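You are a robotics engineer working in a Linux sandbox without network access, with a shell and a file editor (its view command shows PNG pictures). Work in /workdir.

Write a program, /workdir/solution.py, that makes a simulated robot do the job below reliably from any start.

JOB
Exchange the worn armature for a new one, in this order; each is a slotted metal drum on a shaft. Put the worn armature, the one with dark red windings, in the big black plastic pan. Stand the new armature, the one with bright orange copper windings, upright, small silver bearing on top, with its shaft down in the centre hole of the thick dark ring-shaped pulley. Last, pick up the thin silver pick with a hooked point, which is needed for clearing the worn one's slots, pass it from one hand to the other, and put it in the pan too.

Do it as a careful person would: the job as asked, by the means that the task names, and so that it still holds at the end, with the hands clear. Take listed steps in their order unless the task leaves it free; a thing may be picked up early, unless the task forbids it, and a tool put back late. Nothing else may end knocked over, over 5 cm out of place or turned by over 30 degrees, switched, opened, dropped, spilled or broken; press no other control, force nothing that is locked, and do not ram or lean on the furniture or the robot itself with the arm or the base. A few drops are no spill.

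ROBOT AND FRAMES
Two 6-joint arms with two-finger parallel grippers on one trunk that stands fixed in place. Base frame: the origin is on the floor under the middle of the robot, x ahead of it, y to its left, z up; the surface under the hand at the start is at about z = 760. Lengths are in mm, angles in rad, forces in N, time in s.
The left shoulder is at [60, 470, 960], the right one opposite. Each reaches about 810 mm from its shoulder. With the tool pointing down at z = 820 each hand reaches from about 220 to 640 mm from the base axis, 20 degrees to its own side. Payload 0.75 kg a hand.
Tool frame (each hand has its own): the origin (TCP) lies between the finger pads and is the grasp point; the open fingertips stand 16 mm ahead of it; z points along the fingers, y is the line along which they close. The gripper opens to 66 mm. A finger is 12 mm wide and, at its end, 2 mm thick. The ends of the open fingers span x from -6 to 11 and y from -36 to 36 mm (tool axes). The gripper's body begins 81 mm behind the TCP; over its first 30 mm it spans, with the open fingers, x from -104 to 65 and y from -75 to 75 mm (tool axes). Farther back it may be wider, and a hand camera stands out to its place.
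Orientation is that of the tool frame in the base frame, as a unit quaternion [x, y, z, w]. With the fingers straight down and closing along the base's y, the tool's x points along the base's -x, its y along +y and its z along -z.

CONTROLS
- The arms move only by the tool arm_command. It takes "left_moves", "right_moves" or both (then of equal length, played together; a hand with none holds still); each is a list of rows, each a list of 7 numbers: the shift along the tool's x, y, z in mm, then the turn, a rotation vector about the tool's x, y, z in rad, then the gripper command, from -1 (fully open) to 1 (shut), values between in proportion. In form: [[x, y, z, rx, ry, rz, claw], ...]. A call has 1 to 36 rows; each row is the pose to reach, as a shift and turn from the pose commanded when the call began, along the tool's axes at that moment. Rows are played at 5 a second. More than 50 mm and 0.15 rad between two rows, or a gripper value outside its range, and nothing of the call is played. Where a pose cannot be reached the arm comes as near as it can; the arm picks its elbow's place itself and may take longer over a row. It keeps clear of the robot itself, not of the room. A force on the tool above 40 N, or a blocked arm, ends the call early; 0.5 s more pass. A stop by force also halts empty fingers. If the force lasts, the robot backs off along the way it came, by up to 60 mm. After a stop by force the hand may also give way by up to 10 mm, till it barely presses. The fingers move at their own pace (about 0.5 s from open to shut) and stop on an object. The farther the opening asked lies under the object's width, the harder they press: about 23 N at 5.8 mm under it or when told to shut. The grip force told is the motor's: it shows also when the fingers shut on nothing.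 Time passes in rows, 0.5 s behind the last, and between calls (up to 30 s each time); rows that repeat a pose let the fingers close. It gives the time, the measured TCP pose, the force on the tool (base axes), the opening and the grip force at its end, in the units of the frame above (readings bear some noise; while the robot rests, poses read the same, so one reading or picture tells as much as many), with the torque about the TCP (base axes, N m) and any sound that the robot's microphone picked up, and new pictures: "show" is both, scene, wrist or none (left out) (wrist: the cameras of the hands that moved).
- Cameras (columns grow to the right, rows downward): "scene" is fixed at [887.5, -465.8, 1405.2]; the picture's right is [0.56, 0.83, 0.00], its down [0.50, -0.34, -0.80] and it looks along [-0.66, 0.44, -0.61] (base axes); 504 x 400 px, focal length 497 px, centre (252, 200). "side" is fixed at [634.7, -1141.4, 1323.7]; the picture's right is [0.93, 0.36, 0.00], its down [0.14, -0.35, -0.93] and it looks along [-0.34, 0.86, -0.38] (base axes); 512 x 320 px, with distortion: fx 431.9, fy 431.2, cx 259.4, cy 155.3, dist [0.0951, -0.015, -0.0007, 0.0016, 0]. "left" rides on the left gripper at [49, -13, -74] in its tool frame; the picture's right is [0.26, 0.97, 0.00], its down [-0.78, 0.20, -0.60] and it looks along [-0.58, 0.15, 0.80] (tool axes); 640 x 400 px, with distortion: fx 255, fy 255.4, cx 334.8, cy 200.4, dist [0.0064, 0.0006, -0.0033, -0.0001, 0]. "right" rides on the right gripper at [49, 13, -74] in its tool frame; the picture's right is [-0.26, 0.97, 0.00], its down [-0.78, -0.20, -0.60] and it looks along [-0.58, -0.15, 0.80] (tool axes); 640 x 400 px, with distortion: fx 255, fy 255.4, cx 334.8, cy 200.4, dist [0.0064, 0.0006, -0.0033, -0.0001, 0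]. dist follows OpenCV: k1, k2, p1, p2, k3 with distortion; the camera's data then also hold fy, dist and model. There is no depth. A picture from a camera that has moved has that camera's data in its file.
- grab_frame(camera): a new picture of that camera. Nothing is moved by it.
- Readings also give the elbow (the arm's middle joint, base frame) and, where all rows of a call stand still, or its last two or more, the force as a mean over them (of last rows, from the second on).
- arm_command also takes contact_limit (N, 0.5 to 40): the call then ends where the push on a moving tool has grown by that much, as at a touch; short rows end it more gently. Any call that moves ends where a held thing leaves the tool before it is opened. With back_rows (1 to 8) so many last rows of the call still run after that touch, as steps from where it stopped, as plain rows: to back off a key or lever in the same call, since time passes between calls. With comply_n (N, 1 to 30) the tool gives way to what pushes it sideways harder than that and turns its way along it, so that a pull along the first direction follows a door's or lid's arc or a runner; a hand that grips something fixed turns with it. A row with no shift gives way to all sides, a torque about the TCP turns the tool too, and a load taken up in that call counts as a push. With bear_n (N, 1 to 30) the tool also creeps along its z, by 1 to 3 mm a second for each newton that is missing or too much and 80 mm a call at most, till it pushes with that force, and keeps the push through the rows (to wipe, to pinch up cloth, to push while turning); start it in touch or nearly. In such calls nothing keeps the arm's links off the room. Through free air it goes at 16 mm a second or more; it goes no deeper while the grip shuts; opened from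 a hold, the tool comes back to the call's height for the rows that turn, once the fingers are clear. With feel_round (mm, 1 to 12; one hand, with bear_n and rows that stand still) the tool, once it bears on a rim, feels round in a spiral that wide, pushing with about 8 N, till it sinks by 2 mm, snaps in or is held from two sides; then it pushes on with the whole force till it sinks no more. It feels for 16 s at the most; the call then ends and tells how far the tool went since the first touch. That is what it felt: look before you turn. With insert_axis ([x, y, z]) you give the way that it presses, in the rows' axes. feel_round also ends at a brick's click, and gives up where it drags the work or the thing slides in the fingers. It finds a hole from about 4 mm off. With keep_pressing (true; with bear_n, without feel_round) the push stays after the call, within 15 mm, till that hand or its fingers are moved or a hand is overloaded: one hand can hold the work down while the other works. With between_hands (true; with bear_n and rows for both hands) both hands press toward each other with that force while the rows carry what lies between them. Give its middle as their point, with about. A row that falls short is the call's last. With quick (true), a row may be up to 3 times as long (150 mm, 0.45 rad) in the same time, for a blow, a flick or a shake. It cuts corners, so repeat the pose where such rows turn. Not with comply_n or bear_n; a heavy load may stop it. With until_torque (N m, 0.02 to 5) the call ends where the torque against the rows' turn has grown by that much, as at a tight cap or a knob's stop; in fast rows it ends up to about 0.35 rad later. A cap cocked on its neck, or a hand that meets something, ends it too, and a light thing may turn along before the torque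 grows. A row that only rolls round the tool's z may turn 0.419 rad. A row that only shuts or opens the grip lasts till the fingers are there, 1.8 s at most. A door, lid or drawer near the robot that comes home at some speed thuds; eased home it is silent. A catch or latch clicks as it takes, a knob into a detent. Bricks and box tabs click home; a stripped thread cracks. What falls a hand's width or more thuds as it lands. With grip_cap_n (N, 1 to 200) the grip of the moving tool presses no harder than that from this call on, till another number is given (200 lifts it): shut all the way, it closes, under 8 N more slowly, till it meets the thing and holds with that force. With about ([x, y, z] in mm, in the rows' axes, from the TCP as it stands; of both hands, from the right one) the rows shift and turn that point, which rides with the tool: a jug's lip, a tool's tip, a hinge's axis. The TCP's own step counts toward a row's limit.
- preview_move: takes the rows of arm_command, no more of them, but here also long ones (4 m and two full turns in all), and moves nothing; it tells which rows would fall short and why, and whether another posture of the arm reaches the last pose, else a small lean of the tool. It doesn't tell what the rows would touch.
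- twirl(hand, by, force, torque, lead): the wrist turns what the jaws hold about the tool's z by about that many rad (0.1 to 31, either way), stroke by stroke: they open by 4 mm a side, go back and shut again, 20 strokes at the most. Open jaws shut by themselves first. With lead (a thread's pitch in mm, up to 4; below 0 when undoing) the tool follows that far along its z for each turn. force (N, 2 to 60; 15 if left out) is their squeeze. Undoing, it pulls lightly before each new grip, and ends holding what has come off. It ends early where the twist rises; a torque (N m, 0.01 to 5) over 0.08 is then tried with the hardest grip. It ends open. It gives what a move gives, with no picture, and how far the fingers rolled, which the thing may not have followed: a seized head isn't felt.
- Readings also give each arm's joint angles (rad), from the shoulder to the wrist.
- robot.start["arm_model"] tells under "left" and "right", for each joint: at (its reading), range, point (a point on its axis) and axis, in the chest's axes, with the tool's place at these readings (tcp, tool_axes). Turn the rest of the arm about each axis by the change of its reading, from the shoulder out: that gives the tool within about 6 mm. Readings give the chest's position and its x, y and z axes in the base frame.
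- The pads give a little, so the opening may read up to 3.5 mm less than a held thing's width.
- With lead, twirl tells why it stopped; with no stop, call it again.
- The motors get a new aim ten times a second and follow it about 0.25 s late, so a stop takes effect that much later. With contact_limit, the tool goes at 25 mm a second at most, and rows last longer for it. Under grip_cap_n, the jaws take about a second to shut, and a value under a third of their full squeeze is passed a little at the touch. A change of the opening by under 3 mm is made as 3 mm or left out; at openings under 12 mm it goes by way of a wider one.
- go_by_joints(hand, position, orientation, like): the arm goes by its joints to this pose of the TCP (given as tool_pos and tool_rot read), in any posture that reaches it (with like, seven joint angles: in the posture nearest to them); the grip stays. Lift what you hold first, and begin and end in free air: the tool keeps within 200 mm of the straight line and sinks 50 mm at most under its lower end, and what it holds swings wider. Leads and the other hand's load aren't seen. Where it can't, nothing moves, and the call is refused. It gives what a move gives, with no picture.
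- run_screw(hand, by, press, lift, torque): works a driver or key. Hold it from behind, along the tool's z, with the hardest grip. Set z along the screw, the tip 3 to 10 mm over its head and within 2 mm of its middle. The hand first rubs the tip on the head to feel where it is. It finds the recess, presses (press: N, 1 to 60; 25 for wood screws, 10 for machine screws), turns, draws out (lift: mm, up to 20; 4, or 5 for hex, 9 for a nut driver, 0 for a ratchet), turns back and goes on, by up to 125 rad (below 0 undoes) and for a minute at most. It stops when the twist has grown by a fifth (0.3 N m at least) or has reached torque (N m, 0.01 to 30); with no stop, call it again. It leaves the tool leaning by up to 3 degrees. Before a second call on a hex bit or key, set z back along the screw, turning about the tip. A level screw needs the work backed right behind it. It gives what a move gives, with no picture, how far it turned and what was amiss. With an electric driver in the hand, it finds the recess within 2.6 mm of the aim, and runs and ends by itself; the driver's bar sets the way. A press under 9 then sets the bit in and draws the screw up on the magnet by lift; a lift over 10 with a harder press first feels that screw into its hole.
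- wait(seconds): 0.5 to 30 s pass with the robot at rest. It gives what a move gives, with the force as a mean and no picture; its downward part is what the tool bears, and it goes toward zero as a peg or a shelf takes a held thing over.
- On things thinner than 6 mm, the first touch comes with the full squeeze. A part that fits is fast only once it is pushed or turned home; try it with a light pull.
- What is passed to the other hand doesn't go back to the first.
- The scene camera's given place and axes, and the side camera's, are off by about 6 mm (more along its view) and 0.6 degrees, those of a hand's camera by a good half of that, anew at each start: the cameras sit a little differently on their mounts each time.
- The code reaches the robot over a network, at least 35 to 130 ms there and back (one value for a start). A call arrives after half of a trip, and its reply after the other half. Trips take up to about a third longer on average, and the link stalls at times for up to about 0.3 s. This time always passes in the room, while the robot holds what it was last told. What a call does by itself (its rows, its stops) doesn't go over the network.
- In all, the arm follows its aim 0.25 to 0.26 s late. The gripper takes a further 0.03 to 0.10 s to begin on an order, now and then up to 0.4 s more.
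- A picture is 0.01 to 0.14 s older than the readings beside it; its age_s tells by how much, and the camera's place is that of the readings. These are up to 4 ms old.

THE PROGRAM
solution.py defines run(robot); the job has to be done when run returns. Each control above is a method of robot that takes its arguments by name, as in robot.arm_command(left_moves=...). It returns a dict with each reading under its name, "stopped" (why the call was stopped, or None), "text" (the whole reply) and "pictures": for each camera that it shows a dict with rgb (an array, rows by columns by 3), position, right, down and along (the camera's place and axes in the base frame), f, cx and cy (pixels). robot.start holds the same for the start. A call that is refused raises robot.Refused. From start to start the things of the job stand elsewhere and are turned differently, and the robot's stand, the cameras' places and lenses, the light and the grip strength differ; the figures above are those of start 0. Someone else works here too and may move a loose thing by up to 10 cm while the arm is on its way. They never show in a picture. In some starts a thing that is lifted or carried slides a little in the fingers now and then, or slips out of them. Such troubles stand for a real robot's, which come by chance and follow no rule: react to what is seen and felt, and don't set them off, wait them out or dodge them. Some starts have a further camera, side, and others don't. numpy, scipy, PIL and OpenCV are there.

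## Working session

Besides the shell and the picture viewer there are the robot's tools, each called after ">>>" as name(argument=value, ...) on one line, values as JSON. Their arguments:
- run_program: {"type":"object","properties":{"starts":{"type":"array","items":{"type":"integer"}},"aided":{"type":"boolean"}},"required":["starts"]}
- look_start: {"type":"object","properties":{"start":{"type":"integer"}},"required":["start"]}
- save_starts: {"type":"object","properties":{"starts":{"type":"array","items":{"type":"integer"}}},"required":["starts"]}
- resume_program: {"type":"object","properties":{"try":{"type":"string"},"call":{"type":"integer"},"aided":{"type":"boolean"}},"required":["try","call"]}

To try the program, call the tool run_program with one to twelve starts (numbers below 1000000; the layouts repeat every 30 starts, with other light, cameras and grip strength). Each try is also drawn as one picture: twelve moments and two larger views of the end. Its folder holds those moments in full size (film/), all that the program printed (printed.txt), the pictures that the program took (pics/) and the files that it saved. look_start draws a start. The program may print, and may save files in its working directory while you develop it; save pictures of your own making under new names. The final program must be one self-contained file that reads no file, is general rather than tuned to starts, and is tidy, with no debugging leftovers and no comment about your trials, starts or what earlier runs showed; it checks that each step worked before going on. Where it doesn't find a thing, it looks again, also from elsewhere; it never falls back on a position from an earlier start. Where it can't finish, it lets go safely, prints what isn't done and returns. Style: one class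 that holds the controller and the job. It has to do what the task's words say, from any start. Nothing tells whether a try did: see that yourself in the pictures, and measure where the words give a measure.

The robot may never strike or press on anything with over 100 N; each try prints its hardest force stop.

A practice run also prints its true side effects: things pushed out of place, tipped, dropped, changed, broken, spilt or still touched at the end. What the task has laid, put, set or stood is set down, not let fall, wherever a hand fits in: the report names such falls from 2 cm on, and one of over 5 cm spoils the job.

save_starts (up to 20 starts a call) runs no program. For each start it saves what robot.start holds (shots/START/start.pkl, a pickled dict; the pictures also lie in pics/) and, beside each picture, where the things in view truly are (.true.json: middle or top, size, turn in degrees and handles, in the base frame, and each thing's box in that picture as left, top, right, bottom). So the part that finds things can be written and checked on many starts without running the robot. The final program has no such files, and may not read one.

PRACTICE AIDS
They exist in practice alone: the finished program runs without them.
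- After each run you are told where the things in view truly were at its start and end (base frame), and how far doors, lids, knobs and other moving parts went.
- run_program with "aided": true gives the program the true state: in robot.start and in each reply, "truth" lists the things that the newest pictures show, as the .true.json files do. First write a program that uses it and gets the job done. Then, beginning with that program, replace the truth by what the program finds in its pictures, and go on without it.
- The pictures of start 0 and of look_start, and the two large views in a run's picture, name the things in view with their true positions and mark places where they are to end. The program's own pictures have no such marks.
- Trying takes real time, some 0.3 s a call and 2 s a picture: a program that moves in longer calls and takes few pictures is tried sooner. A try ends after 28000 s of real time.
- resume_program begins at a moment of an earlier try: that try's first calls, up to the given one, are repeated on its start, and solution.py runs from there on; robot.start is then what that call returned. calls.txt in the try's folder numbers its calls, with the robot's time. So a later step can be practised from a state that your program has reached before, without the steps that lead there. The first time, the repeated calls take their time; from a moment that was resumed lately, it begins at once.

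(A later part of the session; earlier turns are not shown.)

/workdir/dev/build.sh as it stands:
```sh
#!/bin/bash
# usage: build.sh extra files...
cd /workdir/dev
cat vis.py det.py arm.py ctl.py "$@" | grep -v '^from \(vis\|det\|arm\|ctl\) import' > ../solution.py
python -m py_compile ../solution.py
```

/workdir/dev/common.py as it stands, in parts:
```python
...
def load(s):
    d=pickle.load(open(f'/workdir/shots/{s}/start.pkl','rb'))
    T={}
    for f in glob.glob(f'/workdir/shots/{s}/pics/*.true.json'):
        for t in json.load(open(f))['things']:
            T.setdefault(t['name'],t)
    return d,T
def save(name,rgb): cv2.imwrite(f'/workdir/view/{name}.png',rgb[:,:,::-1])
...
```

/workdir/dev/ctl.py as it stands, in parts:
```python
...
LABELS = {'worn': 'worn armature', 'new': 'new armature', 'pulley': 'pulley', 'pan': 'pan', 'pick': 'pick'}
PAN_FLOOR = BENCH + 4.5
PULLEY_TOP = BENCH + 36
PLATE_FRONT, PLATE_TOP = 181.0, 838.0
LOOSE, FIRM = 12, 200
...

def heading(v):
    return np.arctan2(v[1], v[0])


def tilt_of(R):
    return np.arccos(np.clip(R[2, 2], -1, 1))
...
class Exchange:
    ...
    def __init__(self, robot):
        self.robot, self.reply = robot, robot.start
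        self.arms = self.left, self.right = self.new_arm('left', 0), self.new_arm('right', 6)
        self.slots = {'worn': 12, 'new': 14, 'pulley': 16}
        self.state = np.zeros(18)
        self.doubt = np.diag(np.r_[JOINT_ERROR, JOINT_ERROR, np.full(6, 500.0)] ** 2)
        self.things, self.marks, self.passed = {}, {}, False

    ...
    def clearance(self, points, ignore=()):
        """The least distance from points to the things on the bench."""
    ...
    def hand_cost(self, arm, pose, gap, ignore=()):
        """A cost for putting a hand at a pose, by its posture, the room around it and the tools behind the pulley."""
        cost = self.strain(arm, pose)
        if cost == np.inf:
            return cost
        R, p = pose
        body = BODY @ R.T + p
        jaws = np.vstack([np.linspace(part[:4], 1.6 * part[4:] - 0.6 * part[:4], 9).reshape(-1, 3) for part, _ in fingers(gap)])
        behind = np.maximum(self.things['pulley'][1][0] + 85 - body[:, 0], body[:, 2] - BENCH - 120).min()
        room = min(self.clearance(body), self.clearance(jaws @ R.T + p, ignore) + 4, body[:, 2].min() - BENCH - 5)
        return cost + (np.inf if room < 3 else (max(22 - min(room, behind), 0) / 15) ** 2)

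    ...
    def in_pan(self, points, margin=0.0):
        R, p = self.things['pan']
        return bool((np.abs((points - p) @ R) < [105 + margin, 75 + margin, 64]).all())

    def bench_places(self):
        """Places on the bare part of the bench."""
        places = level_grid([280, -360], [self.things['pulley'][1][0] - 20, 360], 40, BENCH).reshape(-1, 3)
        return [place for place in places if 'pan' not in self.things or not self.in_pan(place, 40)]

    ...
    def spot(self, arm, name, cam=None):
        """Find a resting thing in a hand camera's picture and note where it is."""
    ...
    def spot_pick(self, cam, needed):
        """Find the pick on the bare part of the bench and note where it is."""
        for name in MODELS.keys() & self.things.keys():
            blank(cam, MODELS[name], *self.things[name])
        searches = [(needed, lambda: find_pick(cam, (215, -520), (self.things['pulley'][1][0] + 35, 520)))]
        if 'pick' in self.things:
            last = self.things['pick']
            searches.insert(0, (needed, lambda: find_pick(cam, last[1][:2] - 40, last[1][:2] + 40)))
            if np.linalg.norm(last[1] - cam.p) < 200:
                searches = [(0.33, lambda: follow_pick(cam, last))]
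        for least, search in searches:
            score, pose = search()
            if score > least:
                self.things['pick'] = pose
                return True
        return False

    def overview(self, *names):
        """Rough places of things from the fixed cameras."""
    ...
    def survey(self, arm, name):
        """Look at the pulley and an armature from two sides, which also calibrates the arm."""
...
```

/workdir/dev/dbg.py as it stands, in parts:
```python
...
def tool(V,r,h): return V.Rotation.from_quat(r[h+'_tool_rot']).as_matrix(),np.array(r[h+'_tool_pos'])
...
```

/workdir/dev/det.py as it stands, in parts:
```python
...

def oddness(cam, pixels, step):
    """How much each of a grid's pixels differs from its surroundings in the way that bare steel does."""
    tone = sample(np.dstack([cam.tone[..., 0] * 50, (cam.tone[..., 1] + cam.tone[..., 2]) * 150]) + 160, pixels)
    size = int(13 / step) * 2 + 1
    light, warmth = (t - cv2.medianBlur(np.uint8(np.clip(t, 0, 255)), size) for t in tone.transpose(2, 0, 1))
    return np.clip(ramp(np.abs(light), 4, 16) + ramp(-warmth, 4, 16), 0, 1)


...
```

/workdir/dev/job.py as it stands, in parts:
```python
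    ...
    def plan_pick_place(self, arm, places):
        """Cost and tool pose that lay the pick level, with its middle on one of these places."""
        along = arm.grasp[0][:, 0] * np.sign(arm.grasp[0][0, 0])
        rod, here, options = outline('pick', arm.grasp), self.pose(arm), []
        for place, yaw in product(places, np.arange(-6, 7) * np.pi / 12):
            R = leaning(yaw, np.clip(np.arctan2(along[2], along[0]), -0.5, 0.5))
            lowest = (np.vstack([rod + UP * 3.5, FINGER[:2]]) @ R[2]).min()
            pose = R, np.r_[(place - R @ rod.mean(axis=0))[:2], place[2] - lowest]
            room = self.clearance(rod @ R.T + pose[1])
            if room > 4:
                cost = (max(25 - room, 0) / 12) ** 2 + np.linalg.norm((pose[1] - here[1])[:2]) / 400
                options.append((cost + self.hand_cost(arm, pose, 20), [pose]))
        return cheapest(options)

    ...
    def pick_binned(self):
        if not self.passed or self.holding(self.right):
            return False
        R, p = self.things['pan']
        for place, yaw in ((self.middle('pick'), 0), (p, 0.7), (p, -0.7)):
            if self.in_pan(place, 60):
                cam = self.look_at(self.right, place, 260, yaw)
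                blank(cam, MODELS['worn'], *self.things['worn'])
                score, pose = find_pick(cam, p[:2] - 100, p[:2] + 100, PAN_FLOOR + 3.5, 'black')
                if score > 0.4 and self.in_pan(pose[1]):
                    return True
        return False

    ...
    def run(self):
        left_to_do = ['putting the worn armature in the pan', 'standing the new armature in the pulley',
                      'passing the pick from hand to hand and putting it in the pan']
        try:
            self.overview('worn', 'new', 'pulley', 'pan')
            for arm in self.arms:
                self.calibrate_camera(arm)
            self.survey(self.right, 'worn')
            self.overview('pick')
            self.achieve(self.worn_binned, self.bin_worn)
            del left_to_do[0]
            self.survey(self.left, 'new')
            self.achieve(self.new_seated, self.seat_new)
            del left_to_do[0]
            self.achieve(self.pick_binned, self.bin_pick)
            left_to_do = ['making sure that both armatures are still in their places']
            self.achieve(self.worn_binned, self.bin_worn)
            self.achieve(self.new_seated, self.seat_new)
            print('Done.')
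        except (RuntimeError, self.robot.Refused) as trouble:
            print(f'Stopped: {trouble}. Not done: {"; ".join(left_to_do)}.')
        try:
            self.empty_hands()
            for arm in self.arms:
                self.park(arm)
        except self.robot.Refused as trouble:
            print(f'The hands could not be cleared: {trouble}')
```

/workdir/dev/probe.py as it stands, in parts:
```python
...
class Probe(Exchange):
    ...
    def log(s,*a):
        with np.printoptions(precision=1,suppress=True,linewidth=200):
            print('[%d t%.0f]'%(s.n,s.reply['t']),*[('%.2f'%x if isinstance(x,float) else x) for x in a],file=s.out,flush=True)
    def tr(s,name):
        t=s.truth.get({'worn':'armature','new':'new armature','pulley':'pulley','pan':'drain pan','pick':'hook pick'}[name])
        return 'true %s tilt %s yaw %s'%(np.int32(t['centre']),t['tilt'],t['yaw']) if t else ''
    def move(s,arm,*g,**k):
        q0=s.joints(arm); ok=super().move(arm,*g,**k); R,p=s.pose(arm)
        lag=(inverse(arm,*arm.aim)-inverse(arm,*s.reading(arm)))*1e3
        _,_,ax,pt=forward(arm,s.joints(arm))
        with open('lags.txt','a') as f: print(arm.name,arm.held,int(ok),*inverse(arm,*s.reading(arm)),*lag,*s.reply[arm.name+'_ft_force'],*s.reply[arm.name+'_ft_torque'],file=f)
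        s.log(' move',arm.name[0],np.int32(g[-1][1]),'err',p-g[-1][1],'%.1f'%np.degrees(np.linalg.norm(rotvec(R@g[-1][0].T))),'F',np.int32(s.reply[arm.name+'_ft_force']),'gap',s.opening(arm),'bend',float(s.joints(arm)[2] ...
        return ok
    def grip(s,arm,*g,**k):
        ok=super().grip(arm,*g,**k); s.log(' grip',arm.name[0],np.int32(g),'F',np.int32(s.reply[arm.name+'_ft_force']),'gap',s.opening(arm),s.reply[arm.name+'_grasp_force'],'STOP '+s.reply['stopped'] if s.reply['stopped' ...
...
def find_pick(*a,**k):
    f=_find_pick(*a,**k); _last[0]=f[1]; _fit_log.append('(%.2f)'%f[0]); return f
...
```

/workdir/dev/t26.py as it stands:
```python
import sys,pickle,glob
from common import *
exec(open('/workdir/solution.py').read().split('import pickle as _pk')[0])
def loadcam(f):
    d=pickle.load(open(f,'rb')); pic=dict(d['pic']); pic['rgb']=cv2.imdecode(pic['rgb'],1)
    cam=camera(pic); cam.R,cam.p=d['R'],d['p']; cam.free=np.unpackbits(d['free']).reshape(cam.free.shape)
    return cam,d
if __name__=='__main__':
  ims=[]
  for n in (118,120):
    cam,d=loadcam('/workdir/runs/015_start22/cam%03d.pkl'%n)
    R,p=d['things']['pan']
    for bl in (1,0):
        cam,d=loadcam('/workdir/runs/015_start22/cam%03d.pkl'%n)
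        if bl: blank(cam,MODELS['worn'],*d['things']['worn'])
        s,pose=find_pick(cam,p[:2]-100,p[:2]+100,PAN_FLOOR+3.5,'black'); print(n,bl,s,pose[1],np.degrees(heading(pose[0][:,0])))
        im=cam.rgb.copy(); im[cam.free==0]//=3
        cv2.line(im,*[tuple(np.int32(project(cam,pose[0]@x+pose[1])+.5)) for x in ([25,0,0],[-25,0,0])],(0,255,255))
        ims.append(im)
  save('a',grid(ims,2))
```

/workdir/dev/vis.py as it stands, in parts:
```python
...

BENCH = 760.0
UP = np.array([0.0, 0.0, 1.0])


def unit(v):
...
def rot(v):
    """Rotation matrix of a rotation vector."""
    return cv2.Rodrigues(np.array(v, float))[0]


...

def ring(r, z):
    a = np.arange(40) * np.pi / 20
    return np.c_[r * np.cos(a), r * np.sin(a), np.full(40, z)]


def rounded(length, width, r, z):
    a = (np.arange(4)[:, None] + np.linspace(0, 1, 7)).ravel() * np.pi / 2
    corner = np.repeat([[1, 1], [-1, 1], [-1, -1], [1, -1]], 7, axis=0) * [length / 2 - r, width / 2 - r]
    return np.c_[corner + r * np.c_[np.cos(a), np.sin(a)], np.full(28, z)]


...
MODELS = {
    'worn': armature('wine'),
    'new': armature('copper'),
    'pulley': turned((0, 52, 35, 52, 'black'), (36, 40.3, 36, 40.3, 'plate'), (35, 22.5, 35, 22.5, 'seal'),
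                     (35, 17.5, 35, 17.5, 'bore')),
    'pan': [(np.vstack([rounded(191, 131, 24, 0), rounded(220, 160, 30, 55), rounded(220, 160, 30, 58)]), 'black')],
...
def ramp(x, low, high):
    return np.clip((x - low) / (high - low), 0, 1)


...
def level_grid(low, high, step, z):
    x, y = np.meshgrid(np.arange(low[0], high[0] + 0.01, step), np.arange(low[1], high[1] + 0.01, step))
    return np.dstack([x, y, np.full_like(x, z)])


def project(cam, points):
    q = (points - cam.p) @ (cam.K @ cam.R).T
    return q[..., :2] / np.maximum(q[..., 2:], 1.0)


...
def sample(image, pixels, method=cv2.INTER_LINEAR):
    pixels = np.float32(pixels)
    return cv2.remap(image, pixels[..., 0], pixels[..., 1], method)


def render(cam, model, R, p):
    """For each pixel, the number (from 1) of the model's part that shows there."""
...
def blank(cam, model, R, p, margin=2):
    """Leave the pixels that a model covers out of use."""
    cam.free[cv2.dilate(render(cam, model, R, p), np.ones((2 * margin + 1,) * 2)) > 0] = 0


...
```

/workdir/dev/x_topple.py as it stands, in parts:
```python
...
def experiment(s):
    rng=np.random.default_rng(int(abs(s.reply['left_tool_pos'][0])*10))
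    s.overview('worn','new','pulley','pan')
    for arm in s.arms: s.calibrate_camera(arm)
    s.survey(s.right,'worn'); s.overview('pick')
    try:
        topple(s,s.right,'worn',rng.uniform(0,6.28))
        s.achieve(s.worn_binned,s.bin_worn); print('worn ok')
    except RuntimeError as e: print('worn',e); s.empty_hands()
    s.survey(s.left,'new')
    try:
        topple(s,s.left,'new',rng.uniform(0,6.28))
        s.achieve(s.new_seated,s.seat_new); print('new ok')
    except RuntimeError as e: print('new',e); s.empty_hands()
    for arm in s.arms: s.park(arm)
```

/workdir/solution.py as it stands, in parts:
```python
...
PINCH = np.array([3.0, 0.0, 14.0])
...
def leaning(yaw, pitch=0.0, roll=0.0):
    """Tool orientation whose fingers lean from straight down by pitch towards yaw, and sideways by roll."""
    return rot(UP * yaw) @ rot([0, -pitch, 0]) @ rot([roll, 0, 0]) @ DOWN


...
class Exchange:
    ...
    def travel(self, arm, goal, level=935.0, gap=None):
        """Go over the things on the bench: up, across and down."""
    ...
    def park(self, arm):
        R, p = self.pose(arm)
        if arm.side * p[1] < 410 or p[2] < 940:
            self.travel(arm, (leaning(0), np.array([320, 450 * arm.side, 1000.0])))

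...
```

View /workdir/view/a.png

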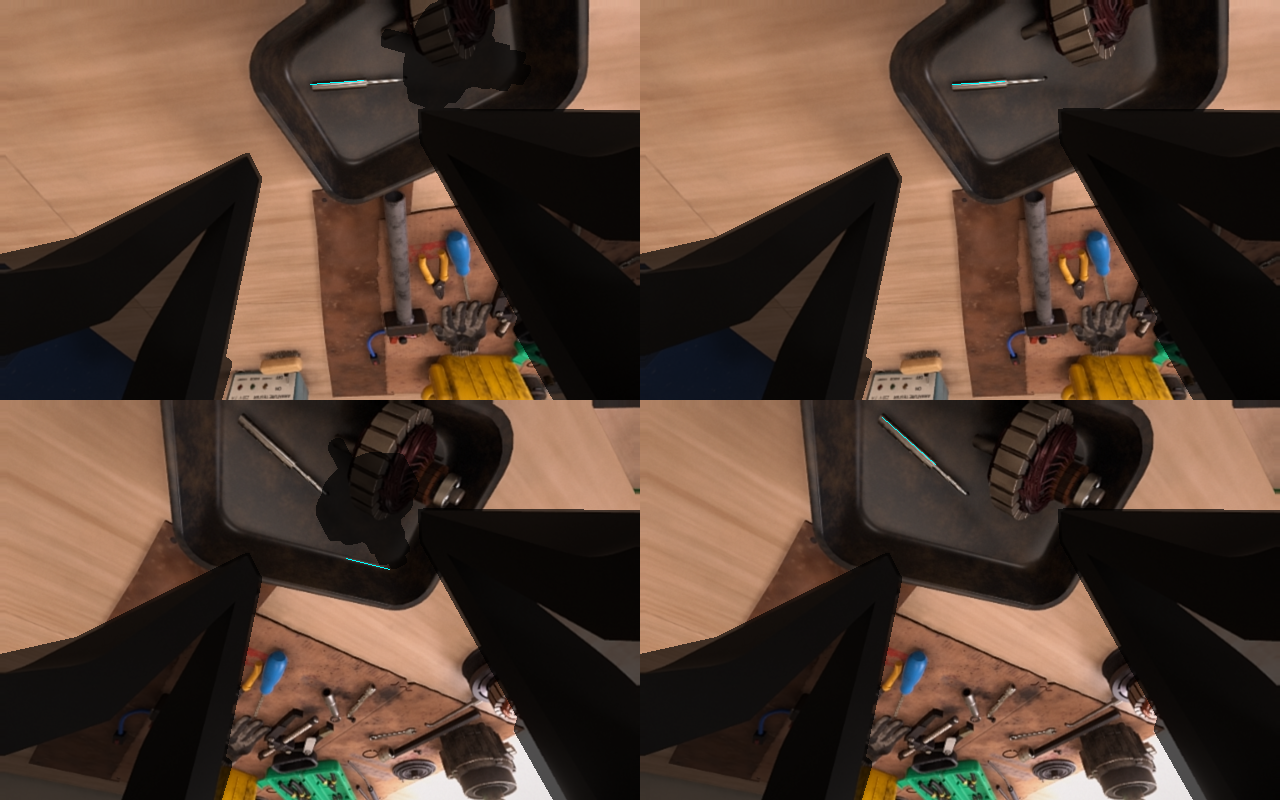

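```bash
cd /workdir/dev; cat > t27.py <<'E'
import sys,pickle,glob
from t26 import *
import t26
from multiprocessing import Pool
def mk(lo,hi,groundw):
    def trace_pick(cam, low, high, z, ground, step, yaws, shown=1.0):
        grid = level_grid(np.subtract(low, 76), np.add(high, 76), step, z)
        pixels, half, best = project(cam, grid), int(76 / step), (-9.0, None)
        tone = sample(cam.tone[..., 0] * 50+190, pixels); size = int(13 / step) * 2 + 1
        light=tone-cv2.medianBlur(np.uint8(np.clip(tone,0,255)),size)
        odd, free = ramp(light,lo,hi), np.float32(sample(cam.free, pixels, cv2.INTER_NEAREST))
        steel = np.float32(odd * free)
        clutter = np.float32(np.where(free, np.maximum(odd, groundw - sample(cam.looks[ground], pixels)), 0.25))
        u, v = np.meshgrid(*[np.arange(-half, half + 1) * step] * 2)
        def mean(image, weights): return cv2.matchTemplate(image, np.float32(weights / weights.sum()), cv2.TM_CCORR)
        for yaw in yaws:
            x, y = u * np.cos(yaw) + v * np.sin(yaw), v * np.cos(yaw) - u * np.sin(yaw)
            radius = np.where(x > -25.5, 3.5, 1.7)
            body = ramp(np.abs(x + 15.2), 41.2, 40.2) * ramp(np.abs(y) - radius, 1, -1) / np.sqrt(radius)
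            sides = [mean(clutter, (np.abs(side * y - radius - 4.2) < 3) & (np.abs(x + 13) < 39)) for side in (1, -1)]
            ends = (np.abs(y) < 4) & ((np.abs(x - 32) < 5) | (np.abs(x + 70) < 5))
            scores = mean(steel, body) / np.maximum(mean(free, body), shown) - 0.9 * np.maximum(*sides) - 0.6 * mean(clutter, ends)
            _, score, _, (i, j) = cv2.minMaxLoc(scores)
            if score > best[0]: best = score, (rot(UP * yaw), grid[j + half, i + half])
        return best
    return trace_pick
orig=t26.trace_pick
V=[orig,mk(8,22,0.7),mk(8,22,0),mk(12,30,0),mk(6,16,0)]
def one(f):
    cv2.setNumThreads(1)
    d=pickle.load(open(f,'rb'))
    if 'mount' not in d or d['held'] or 'pan' not in d['things'] or 'hook pick' not in d['truth']: return
    cam,d=loadcam(f); R,p=d['things']['pan']
    px=project(cam,p)
    if not(100<px[0]<540 and 0<px[1]<200) or np.linalg.norm(cam.p-p)>420 or d['tool'][1][1]>0: return
    t=np.array(d['truth']['hook pick']['centre']); inp=(np.abs((t-p)@R)<[105,75,64]).all()
    out=[]
    for v in V:
        t26.trace_pick=v
        s,pose=t26.find_pick(cam,p[:2]-100,p[:2]+100,PAN_FLOOR+3.5,'black')
        ok=np.linalg.norm((pose[1]-15*pose[0][:,0]-t)[:2])<25
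        out.append('%.2f%s'%(s,'*' if ok else ' ' if (np.abs((pose[1]-p)@R)<[105,75,64]).all() else 'o'))
    return inp,f[14:],*out
if __name__=='__main__':
    fs=sorted(glob.glob('/workdir/runs/01[05]*/cam*.pkl'))
    with Pool(8) as P: rs=[r for r in P.map(one,fs) if r]
    for r in sorted(rs):
        if r[0]: print(*r)
    neg=np.array([[float(x[:-1]) for x in r[2:]] for r in rs if not r[0]]); print(len(neg),np.sort(neg,axis=0)[-4:])
E
nproc; time python t27.py
```

```text
2
True 010_start10/cam134.pkl 0.72* 0.65* 0.66* 0.58* 0.70*
True 010_start10/cam136.pkl 0.78* 0.76* 0.76* 0.66* 0.81*
True 010_start10/cam138.pkl 0.76* 0.74* 0.74* 0.65* 0.79*
True 010_start11/cam123.pkl 0.60* 0.55* 0.55* 0.46* 0.61*
True 010_start11/cam125.pkl 0.73* 0.71* 0.71* 0.56* 0.80*
True 010_start11/cam127.pkl 0.56  0.60* 0.60* 0.55* 0.61 
True 010_start13/cam133.pkl 0.65* 0.72* 0.72* 0.67* 0.76*
True 010_start13/cam135.pkl 0.83* 0.83* 0.83* 0.75* 0.87*
True 010_start13/cam137.pkl 0.64* 0.74* 0.74* 0.68* 0.76*
True 010_start9/cam130.pkl 0.70* 0.82* 0.82* 0.78* 0.84*
True 010_start9/cam132.pkl 0.78* 0.86* 0.86* 0.80* 0.89*
True 010_start9/cam134.pkl 0.46  0.25  0.27  0.25  0.34 
True 015_start12/cam125.pkl 0.85* 0.89* 0.89* 0.86* 0.92*
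True 015_start12/cam127.pkl 0.82* 0.91* 0.91* 0.88* 0.92*
True 015_start12/cam129.pkl 0.79* 0.93* 0.93* 0.89* 0.93*
True 015_start14/cam111.pkl 0.70* 0.71* 0.71* 0.64* 0.74*
True 015_start14/cam113.pkl 0.89* 0.90* 0.90* 0.84* 0.93*
True 015_start14/cam115.pkl 0.66* 0.64* 0.64* 0.60* 0.60 
True 015_start15/cam113.pkl 0.61* 0.66* 0.66* 0.58* 0.71*
True 015_start15/cam115.pkl 0.77* 0.65* 0.65* 0.57* 0.70*
True 015_start15/cam117.pkl 0.38  0.24  0.31  0.23  0.38 
True 015_start16/cam121.pkl 0.80* 0.90* 0.90* 0.86* 0.92*
True 015_start16/cam123.pkl 0.88* 0.90* 0.90* 0.84* 0.93*
True 015_start16/cam125.pkl 0.38  0.23  0.39  0.29  0.42 
True 015_start17/cam113.pkl 0.71* 0.81* 0.81* 0.75* 0.84*
True 015_start17/cam115.pkl 0.75* 0.76* 0.76* 0.65* 0.82*
True 015_start17/cam117.pkl 0.29o 0.24  0.38  0.37  0.41 
True 015_start19/cam135.pkl 0.66* 0.87* 0.87* 0.84* 0.90*
True 015_start19/cam137.pkl 0.73* 0.88* 0.88* 0.83* 0.91*
True 015_start19/cam139.pkl 0.43  0.23  0.26  0.24  0.28 
True 015_start22/cam118.pkl 0.38* 0.55* 0.73* 0.66* 0.77*
True 015_start22/cam120.pkl 0.68* 0.69* 0.69* 0.60* 0.72*
True 015_start22/cam122.pkl 0.65* 0.61* 0.61* 0.45* 0.68*
True 015_start22/cam124.pkl 0.61* 0.51* 0.51* 0.38o 0.59*
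True 015_start24/cam132.pkl 0.75* 0.81* 0.81* 0.79* 0.82*
True 015_start24/cam134.pkl 0.82* 0.86* 0.86* 0.80* 0.88*
True 015_start24/cam136.pkl 0.81* 0.86* 0.86* 0.80* 0.89*
True 015_start25/cam110.pkl 0.68* 0.65* 0.65* 0.58* 0.69*
True 015_start25/cam112.pkl 0.82* 0.84* 0.84* 0.77* 0.88*
True 015_start25/cam114.pkl 0.79* 0.84* 0.84* 0.78* 0.86*
True 015_start27/cam108.pkl 0.62* 0.76* 0.76* 0.72* 0.78*
True 015_start27/cam110.pkl 0.72* 0.76* 0.76* 0.69* 0.79*
True 015_start27/cam112.pkl 0.34  0.20  0.30  0.24  0.34 
True 015_start28/cam120.pkl 0.70* 0.71* 0.71* 0.64* 0.75*
True 015_start28/cam122.pkl 0.77* 0.73* 0.73* 0.64* 0.77*
True 015_start28/cam124.pkl 0.50* 0.53  0.53  0.42* 0.58 
True 015_start29/cam130.pkl 0.78* 0.87* 0.87* 0.82* 0.91*
True 015_start29/cam132.pkl 0.81* 0.91* 0.91* 0.83* 0.95*
True 015_start29/cam134.pkl 0.59* 0.87* 0.87* 0.80* 0.92*
62 [[0.56 0.53 0.54 0.49 0.61]
 [0.56 0.54 0.57 0.52 0.63]
 [0.56 0.54 0.57 0.52 0.63]
 [0.58 0.57 0.6  0.53 0.65]]
real	1m22.249s
user	2m37.637s
sys	0m3.466s
```

```bash
cd /workdir/dev; cat > t28.py <<'E'
from t27 import *
import t26
t26.trace_pick=V[2]
def one(f):
    cv2.setNumThreads(1)
    d=pickle.load(open(f,'rb'))
    if 'mount' not in d or d['held'] or 'pan' not in d['things'] or 'hook pick' not in d['truth']: return
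    cam,d=loadcam(f); R,p=d['things']['pan']
    px=project(cam,p)
    if not(100<px[0]<540 and 0<px[1]<200) or np.linalg.norm(cam.p-p)>420 or d['tool'][1][1]>0: return
    t=np.array(d['truth']['hook pick']['centre']); inp=(np.abs((t-p)@R)<[105,75,64]).all()
    cam.free[cv2.dilate(render(cam,[(rounded(191,131,24,4.5),'black')],R,p),np.ones((5,5)))==0]=0
    if 'worn' in d['things']: blank(cam,MODELS['worn'],*d['things']['worn'])
    s,pose=t26.find_pick(cam,p[:2]-100,p[:2]+100,PAN_FLOOR+3.5,'black')
    ok=np.linalg.norm((pose[1]-15*pose[0][:,0]-t)[:2])<25
    im=cam.rgb.copy(); im[cam.free==0]//=2
    cv2.line(im,*[tuple(np.int32(project(cam,pose[0]@x+pose[1])+.5)) for x in ([25,0,0],[-25,0,0])],(0,255,255))
    cv2.putText(im,'%.2f %s'%(s,f[14:]),(130,280),0,0.6,(255,255,0),2)
    return inp,s,ok,f[14:],im[:300,120:520]
if __name__=='__main__':
    fs=sorted(glob.glob('/workdir/runs/01[05]*/cam*.pkl'))
    with Pool(2) as P: rs=[r for r in P.map(one,fs) if r]
    pos=sorted([r for r in rs if r[0]],key=lambda r:r[1]); neg=sorted([r for r in rs if not r[0]],key=lambda r:-r[1])
    print([('%.2f'%r[1],r[2]) for r in pos]); print(['%.2f'%r[1] for r in neg])
    save('a',grid([r[4] for r in pos[:12:2]+pos[11:13]+neg[:4]],4))
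E
time python t28.py | sed 's/np.True_/T/g;s/np.False_/F/g'
```

```text
[('-0.00', F), ('0.00', F), ('0.03', F), ('0.03', F), ('0.13', T), ('0.16', T), ('0.34', T), ('0.45', T), ('0.48', T), ('0.55', T), ('0.60', T), ('0.61', T), ('0.64', T), ('0.65', T), ('0.65', T), ('0.65', T), ('0.66', T), ('0.66', T), ('0.67', T), ('0.71', T), ('0.71', T), ('0.71', T), ('0.72', T), ('0.73', T), ('0.74', T), ('0.74', T), ('0.76', T), ('0.76', T), ('0.76', T), ('0.81', T), ('0.81', T), ('0.82', T), ('0.83', T), ('0.84', T), ('0.84', T), ('0.86', T), ('0.86', T), ('0.86', T), ('0.87', T), ('0.87', T), ('0.87', T), ('0.88', T), ('0.89', T), ('0.90', T), ('0.90', T), ('0.90', T), ('0.91', T), ('0.91', T), ('0.93', T)]
['0.44', '0.43', '0.36', '0.33', '0.32', '0.31', '0.30', '0.26', '0.25', '0.25', '0.24', '0.22', '0.21', '0.20', '0.19', '0.19', '0.18', '0.18', '0.17', '0.16', '0.15', '0.12', '0.12', '0.12', '0.11', '0.11', '0.11', '0.11', '0.10', '0.10', '0.09', '0.09', '0.09', '0.09', '0.08', '0.08', '0.08', '0.07', '0.06', '0.06', '0.06', '0.05', '0.03', '0.03', '0.02', '0.02', '0.02', '0.02', '0.01', '0.01', '0.01', '0.01', '0.01', '0.00', '0.00', '0.00', '0.00', '0.00', '-0.02', '-0.03', '-0.04', '-0.08']
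real	0m19.663s
user	0m37.121s
sys	0m1.525s
```

View /workdir/view/a.png

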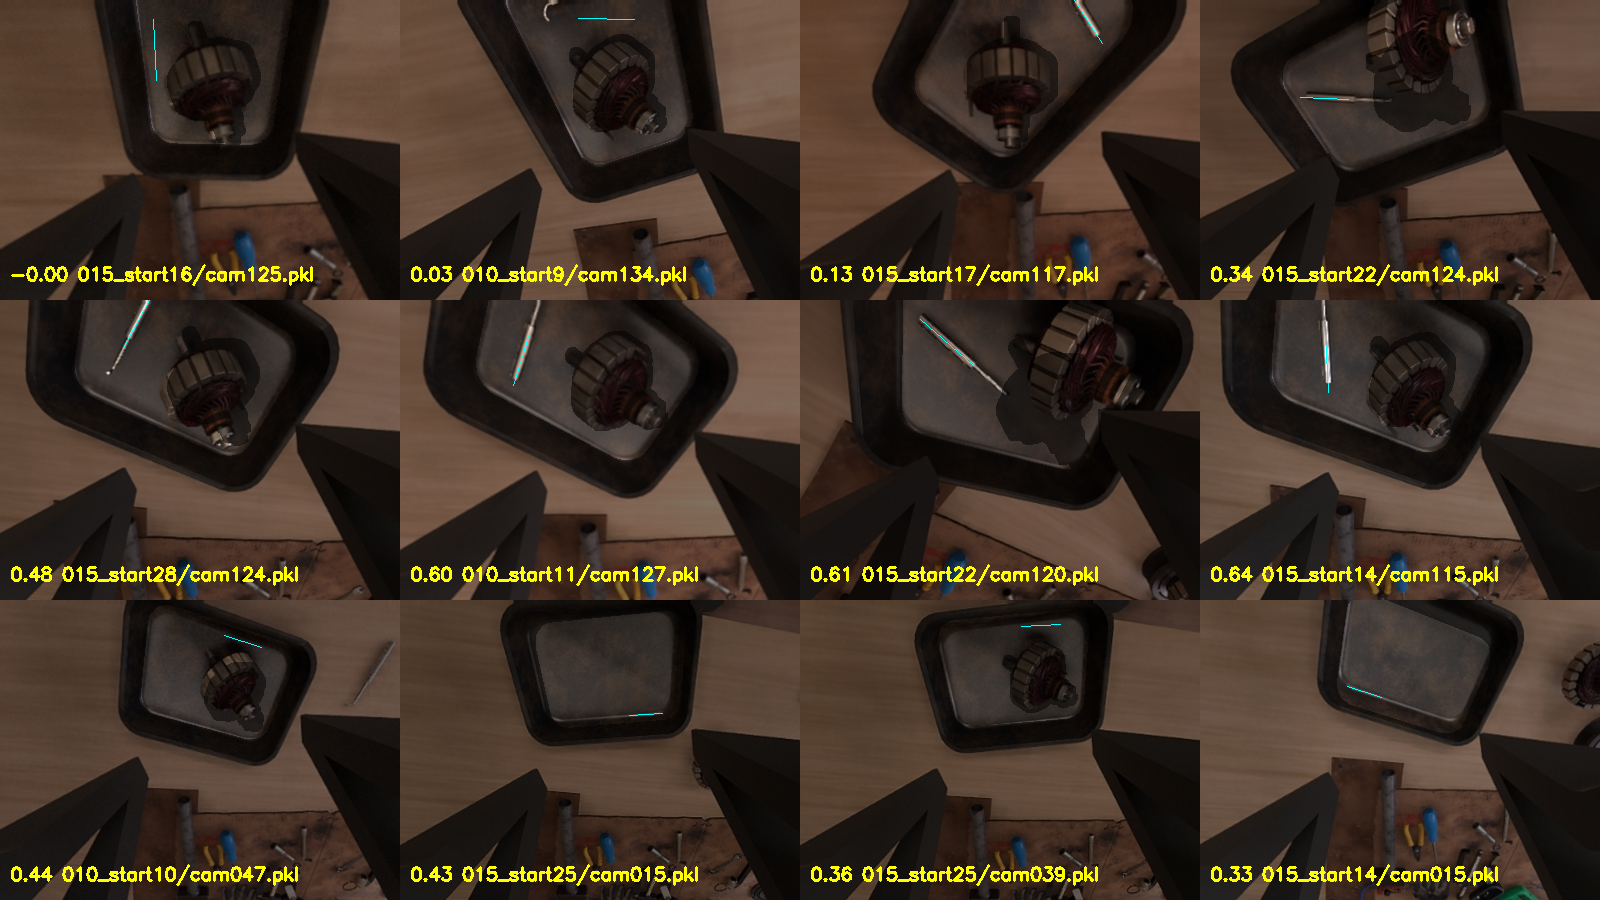

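```bash
cd /workdir/dev; python - <<'E'
s=open('det.py').read()
a=s.index("def oddness(")
s=s[:a]+'''def oddness(cam, pixels, step, in_pan):
    """How much each of a grid's pixels stands out the way bare steel does, and how little it is bare ground."""
    tone = np.dstack([cam.tone[..., 0] * 50, (cam.tone[..., 1] + cam.tone[..., 2]) * 150])
    tone, size = sample(tone + 160, pixels).transpose(2, 0, 1), int(13 / step) * 2 + 1
    light, warmth = (t - cv2.medianBlur(np.uint8(np.clip(t, 0, 255)), size) for t in tone)
    if in_pan:
        return ramp(light, 8, 22), ramp(light, 8, 22)
    odd = np.clip(ramp(np.abs(light), 4, 16) + ramp(-warmth, 4, 16), 0, 1)
    return odd, np.maximum(odd, 0.7 - sample(cam.looks['bench'], pixels))


def trace_pick(cam, low, high, step, yaws, in_pan=False, shown=1.0):
    """Score and pose (middle of the handle, x away from the hook) of the likeliest pick in a level area."""
    grid = level_grid(np.subtract(low, 76), np.add(high, 76), step, (PAN_FLOOR if in_pan else BENCH) + 3.5)
    pixels, half, best = project(cam, grid), int(76 / step), (-9.0, None)
    free = np.float32(sample(cam.free, pixels, cv2.INTER_NEAREST))
    steel, clutter = oddness(cam, pixels, step, in_pan)
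    steel, clutter = np.float32(steel * free), np.float32(np.where(free, clutter, 0.25))
    u, v = np.meshgrid(*[np.arange(-half, half + 1) * step] * 2)

    def mean(image, weights):
        return cv2.matchTemplate(image, np.float32(weights / weights.sum()), cv2.TM_CCORR)

    for yaw in yaws:
        x, y = u * np.cos(yaw) + v * np.sin(yaw), v * np.cos(yaw) - u * np.sin(yaw)
        radius = np.where(x > -25.5, 3.5, 1.7)
        body = ramp(np.abs(x + 15.2), 41.2, 40.2) * ramp(np.abs(y) - radius, 1, -1) / np.sqrt(radius)
        sides = [mean(clutter, (np.abs(side * y - radius - 4.2) < 3) & (np.abs(x + 13) < 39)) for side in (1, -1)]
        ends = mean(clutter, (np.abs(y) < 4) & ((np.abs(x - 32) < 5) | (np.abs(x + 70) < 5)))
        scores = mean(steel, body) / np.maximum(mean(free, body), shown) - 0.9 * np.maximum(*sides) - 0.6 * ends
        _, score, _, (i, j) = cv2.minMaxLoc(scores)
        if score > best[0]:
            best = score, (rot(UP * yaw), grid[j + half, i + half])
    return best


def find_pick(cam, low, high, in_pan=False):
    """Score and pose of the pick lying in an area."""
    _, (R, p) = trace_pick(cam, low, high, 1.6, np.arange(60) * np.pi / 30, in_pan)
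    yaws = heading(R[:, 0]) + np.add.outer([0, np.pi], np.arange(-0.075, 0.08, 0.025)).ravel()
    middle = p[:2] - 15 * R[:2, 0]
    return trace_pick(cam, middle - 28, middle + 28, 0.7, yaws, in_pan)


def follow_pick(cam, pose):
    """Score and pose of the pick close to where it was seen last."""
    R, p = pose
    return trace_pick(cam, p[:2] - 20, p[:2] + 20, 0.7, heading(R[:, 0]) + np.arange(-0.2, 0.21, 0.025), shown=0.65)
'''
open('det.py','w').write(s)

v=open('vis.py').read()
v=v.replace("BENCH = 760.0\n","BENCH = 760.0\nPAN_FLOOR = BENCH + 4.5\nPULLEY_TOP = BENCH + 36\n")
v=v.replace("def ring(r, z):","def heading(v):\n    return np.arctan2(v[1], v[0])\n\n\ndef ring(r, z):")
open('vis.py','w').write(v)

c=open('ctl.py').read()
c=c.replace("PAN_FLOOR = BENCH + 4.5\nPULLEY_TOP = BENCH + 36\n","")
c=c.replace("def heading(v):\n    return np.arctan2(v[1], v[0])\n\n\n","")
c=c.replace("self.things, self.marks, self.passed = {}, {}, False","self.things, self.marks, self.tools_from, self.passed = {}, {}, None, False")
c=c.replace("self.things['pulley'][1][0] + 85 - body[:, 0]","self.tools_from - body[:, 0]")
c=c.replace("[self.things['pulley'][1][0] - 20, 360]","[self.tools_from - 105, 360]")
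c=c.replace("(self.things['pulley'][1][0] + 35, 520)","(self.tools_from - 50, 520)")
open('ctl.py','w').write(c)

j=open('job.py').read()
j=j.replace("""            room = self.clearance(rod @ R.T + pose[1])
""","""            room = self.clearance(np.vstack([rod @ R.T + pose[1] + UP * height for height in range(0, 70, 12)]))
""")
j=j.replace("""                blank(cam, MODELS['worn'], *self.things['worn'])
                score, pose = find_pick(cam, p[:2] - 100, p[:2] + 100, PAN_FLOOR + 3.5, 'black')
                if score > 0.4 and self.in_pan(pose[1]):
                    return True
""","""                self.spot(self.right, 'worn', cam)
                blank(cam, MODELS['worn'], *self.things['worn'])
                cam.free &= render(cam, [(rounded(187, 127, 22, PAN_FLOOR - BENCH), 'black')], R, p)
                if find_pick(cam, p[:2] - 100, p[:2] + 100, in_pan=True)[0] > 0.42:
                    return True
""")
j=j.replace("""            self.survey(self.right, 'worn')
            self.overview('pick')
""","""            self.survey(self.right, 'worn')
            self.tools_from = self.things['pulley'][1][0] + 85
            self.overview('pick')
""")
open('job.py','w').write(j)
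x=open('x_topple.py').read()
x=x.replace("s.survey(s.right,'worn'); s.overview","s.survey(s.right,'worn'); s.tools_from=s.things['pulley'][1][0]+85; s.overview")
open('x_topple.py','w').write(x)
E
./build.sh job.py probe.py
cat > t29.py <<'E'
from t26 import *
from multiprocessing import Pool
def one(f):
    cv2.setNumThreads(1)
    d=pickle.load(open(f,'rb'))
    if 'mount' not in d or d['held'] or 'pan' not in d['things'] or 'hook pick' not in d['truth']: return
    cam,d=loadcam(f); R,p=d['things']['pan']
    px=project(cam,p)
    if not(100<px[0]<540 and 0<px[1]<200) or np.linalg.norm(cam.p-p)>420 or d['tool'][1][1]>0: return
    t=np.array(d['truth']['hook pick']['centre']); inp=(np.abs((t-p)@R)<[105,75,64]).all()
    cam.free &= render(cam, [(rounded(187, 127, 22, PAN_FLOOR - BENCH), 'black')], R, p)
    if 'worn' in d['things']: blank(cam,MODELS['worn'],*d['things']['worn'])
    s,pose=find_pick(cam,p[:2]-100,p[:2]+100,True)
    return inp,s,f[14:]
if __name__=='__main__':
    fs=sorted(glob.glob('/workdir/runs/01[05]*/cam*.pkl'))
    with Pool(2) as P: rs=[r for r in P.map(one,fs) if r]
    first={}
    for r in rs:
        if r[0]: first.setdefault(r[2].split('/')[0],r[1])
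    print(np.round(sorted(first.values()),2)); print(np.round(sorted([r[1] for r in rs if not r[0]])[-8:],2))
E
python t29.py
```

```text
[0.55 0.65 0.65 0.66 0.66 0.71 0.71 0.72 0.76 0.81 0.81 0.82 0.87 0.87
 0.89 0.89]
[0.2  0.24 0.25 0.28 0.31 0.33 0.34 0.4 ]
```

```bash
cd /workdir/dev; sed -i 's/in_pan=True)\[0\] > 0.42/in_pan=True)[0] > 0.45/' job.py
cat > x_events.py <<'E'
_P=Probe
class Probe(_P):
    fired=None
    def once(s,key):
        s.fired=s.fired or set()
        if key in s.fired: return False
        s.fired.add(key); s.log('EVENT',key); return True
    def measure_offered(s,g,t):
        if s.rng.random()<2 and s.once('left loses pick'):
            s.grip(g,20,20); s.grip(g,0,0)
        return super().measure_offered(g,t)
    def bring_over(s,arm,name,plan,height):
        if arm.held=='pick' and s.once('right loses pick'):
            R,p=s.pose(arm); s.move(arm,(R,p+[s.rng.uniform(0,50),-s.rng.uniform(0,90),0])); s.grip(arm,20,20); s.grip(arm,0,0)
        if name=='pulley' and s.mode==0 and s.once('pulley pushed'):
            r=s.right; P=s.things['pulley'][1]; a=s.rng.uniform(-2.0,-1.0) if s.rng.random()<0.5 else s.rng.uniform(2.2,3.6)
            d=np.array([np.cos(a),np.sin(a),0]); tool=leaning(heading(P-r.shoulder),0.35)
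            f=P-d*72+UP*22
            s.travel(r,(tool,f-tool@PINCH),gap=0); s.move(r,(tool,f+d*80-tool@PINCH),speed=14); s.move(r,(tool,f+d*70+UP*120-tool@PINCH)); s.park(r)
        return super().bring_over(arm,name,plan,height)
    def lower_into_pulley(s,arm,R):
        if s.mode==1 and s.once('wrong hole'):
            a=s.rng.uniform(0,6.28); Q,P=s.things['pulley']; s.things['pulley']=Q,P+28*np.array([np.cos(a),np.sin(a),0])
        return super().lower_into_pulley(arm,R)
def experiment(s):
    s.rng=np.random.default_rng(int(abs(s.reply['left_tool_pos'][0])*10)); s.mode=int(s.rng.integers(2)); s.run()
E
./build.sh job.py probe.py x_events.py; grep -n "def run" ../solution.py
```

```text
1317:    def run(self):
1425:def run(robot):
```

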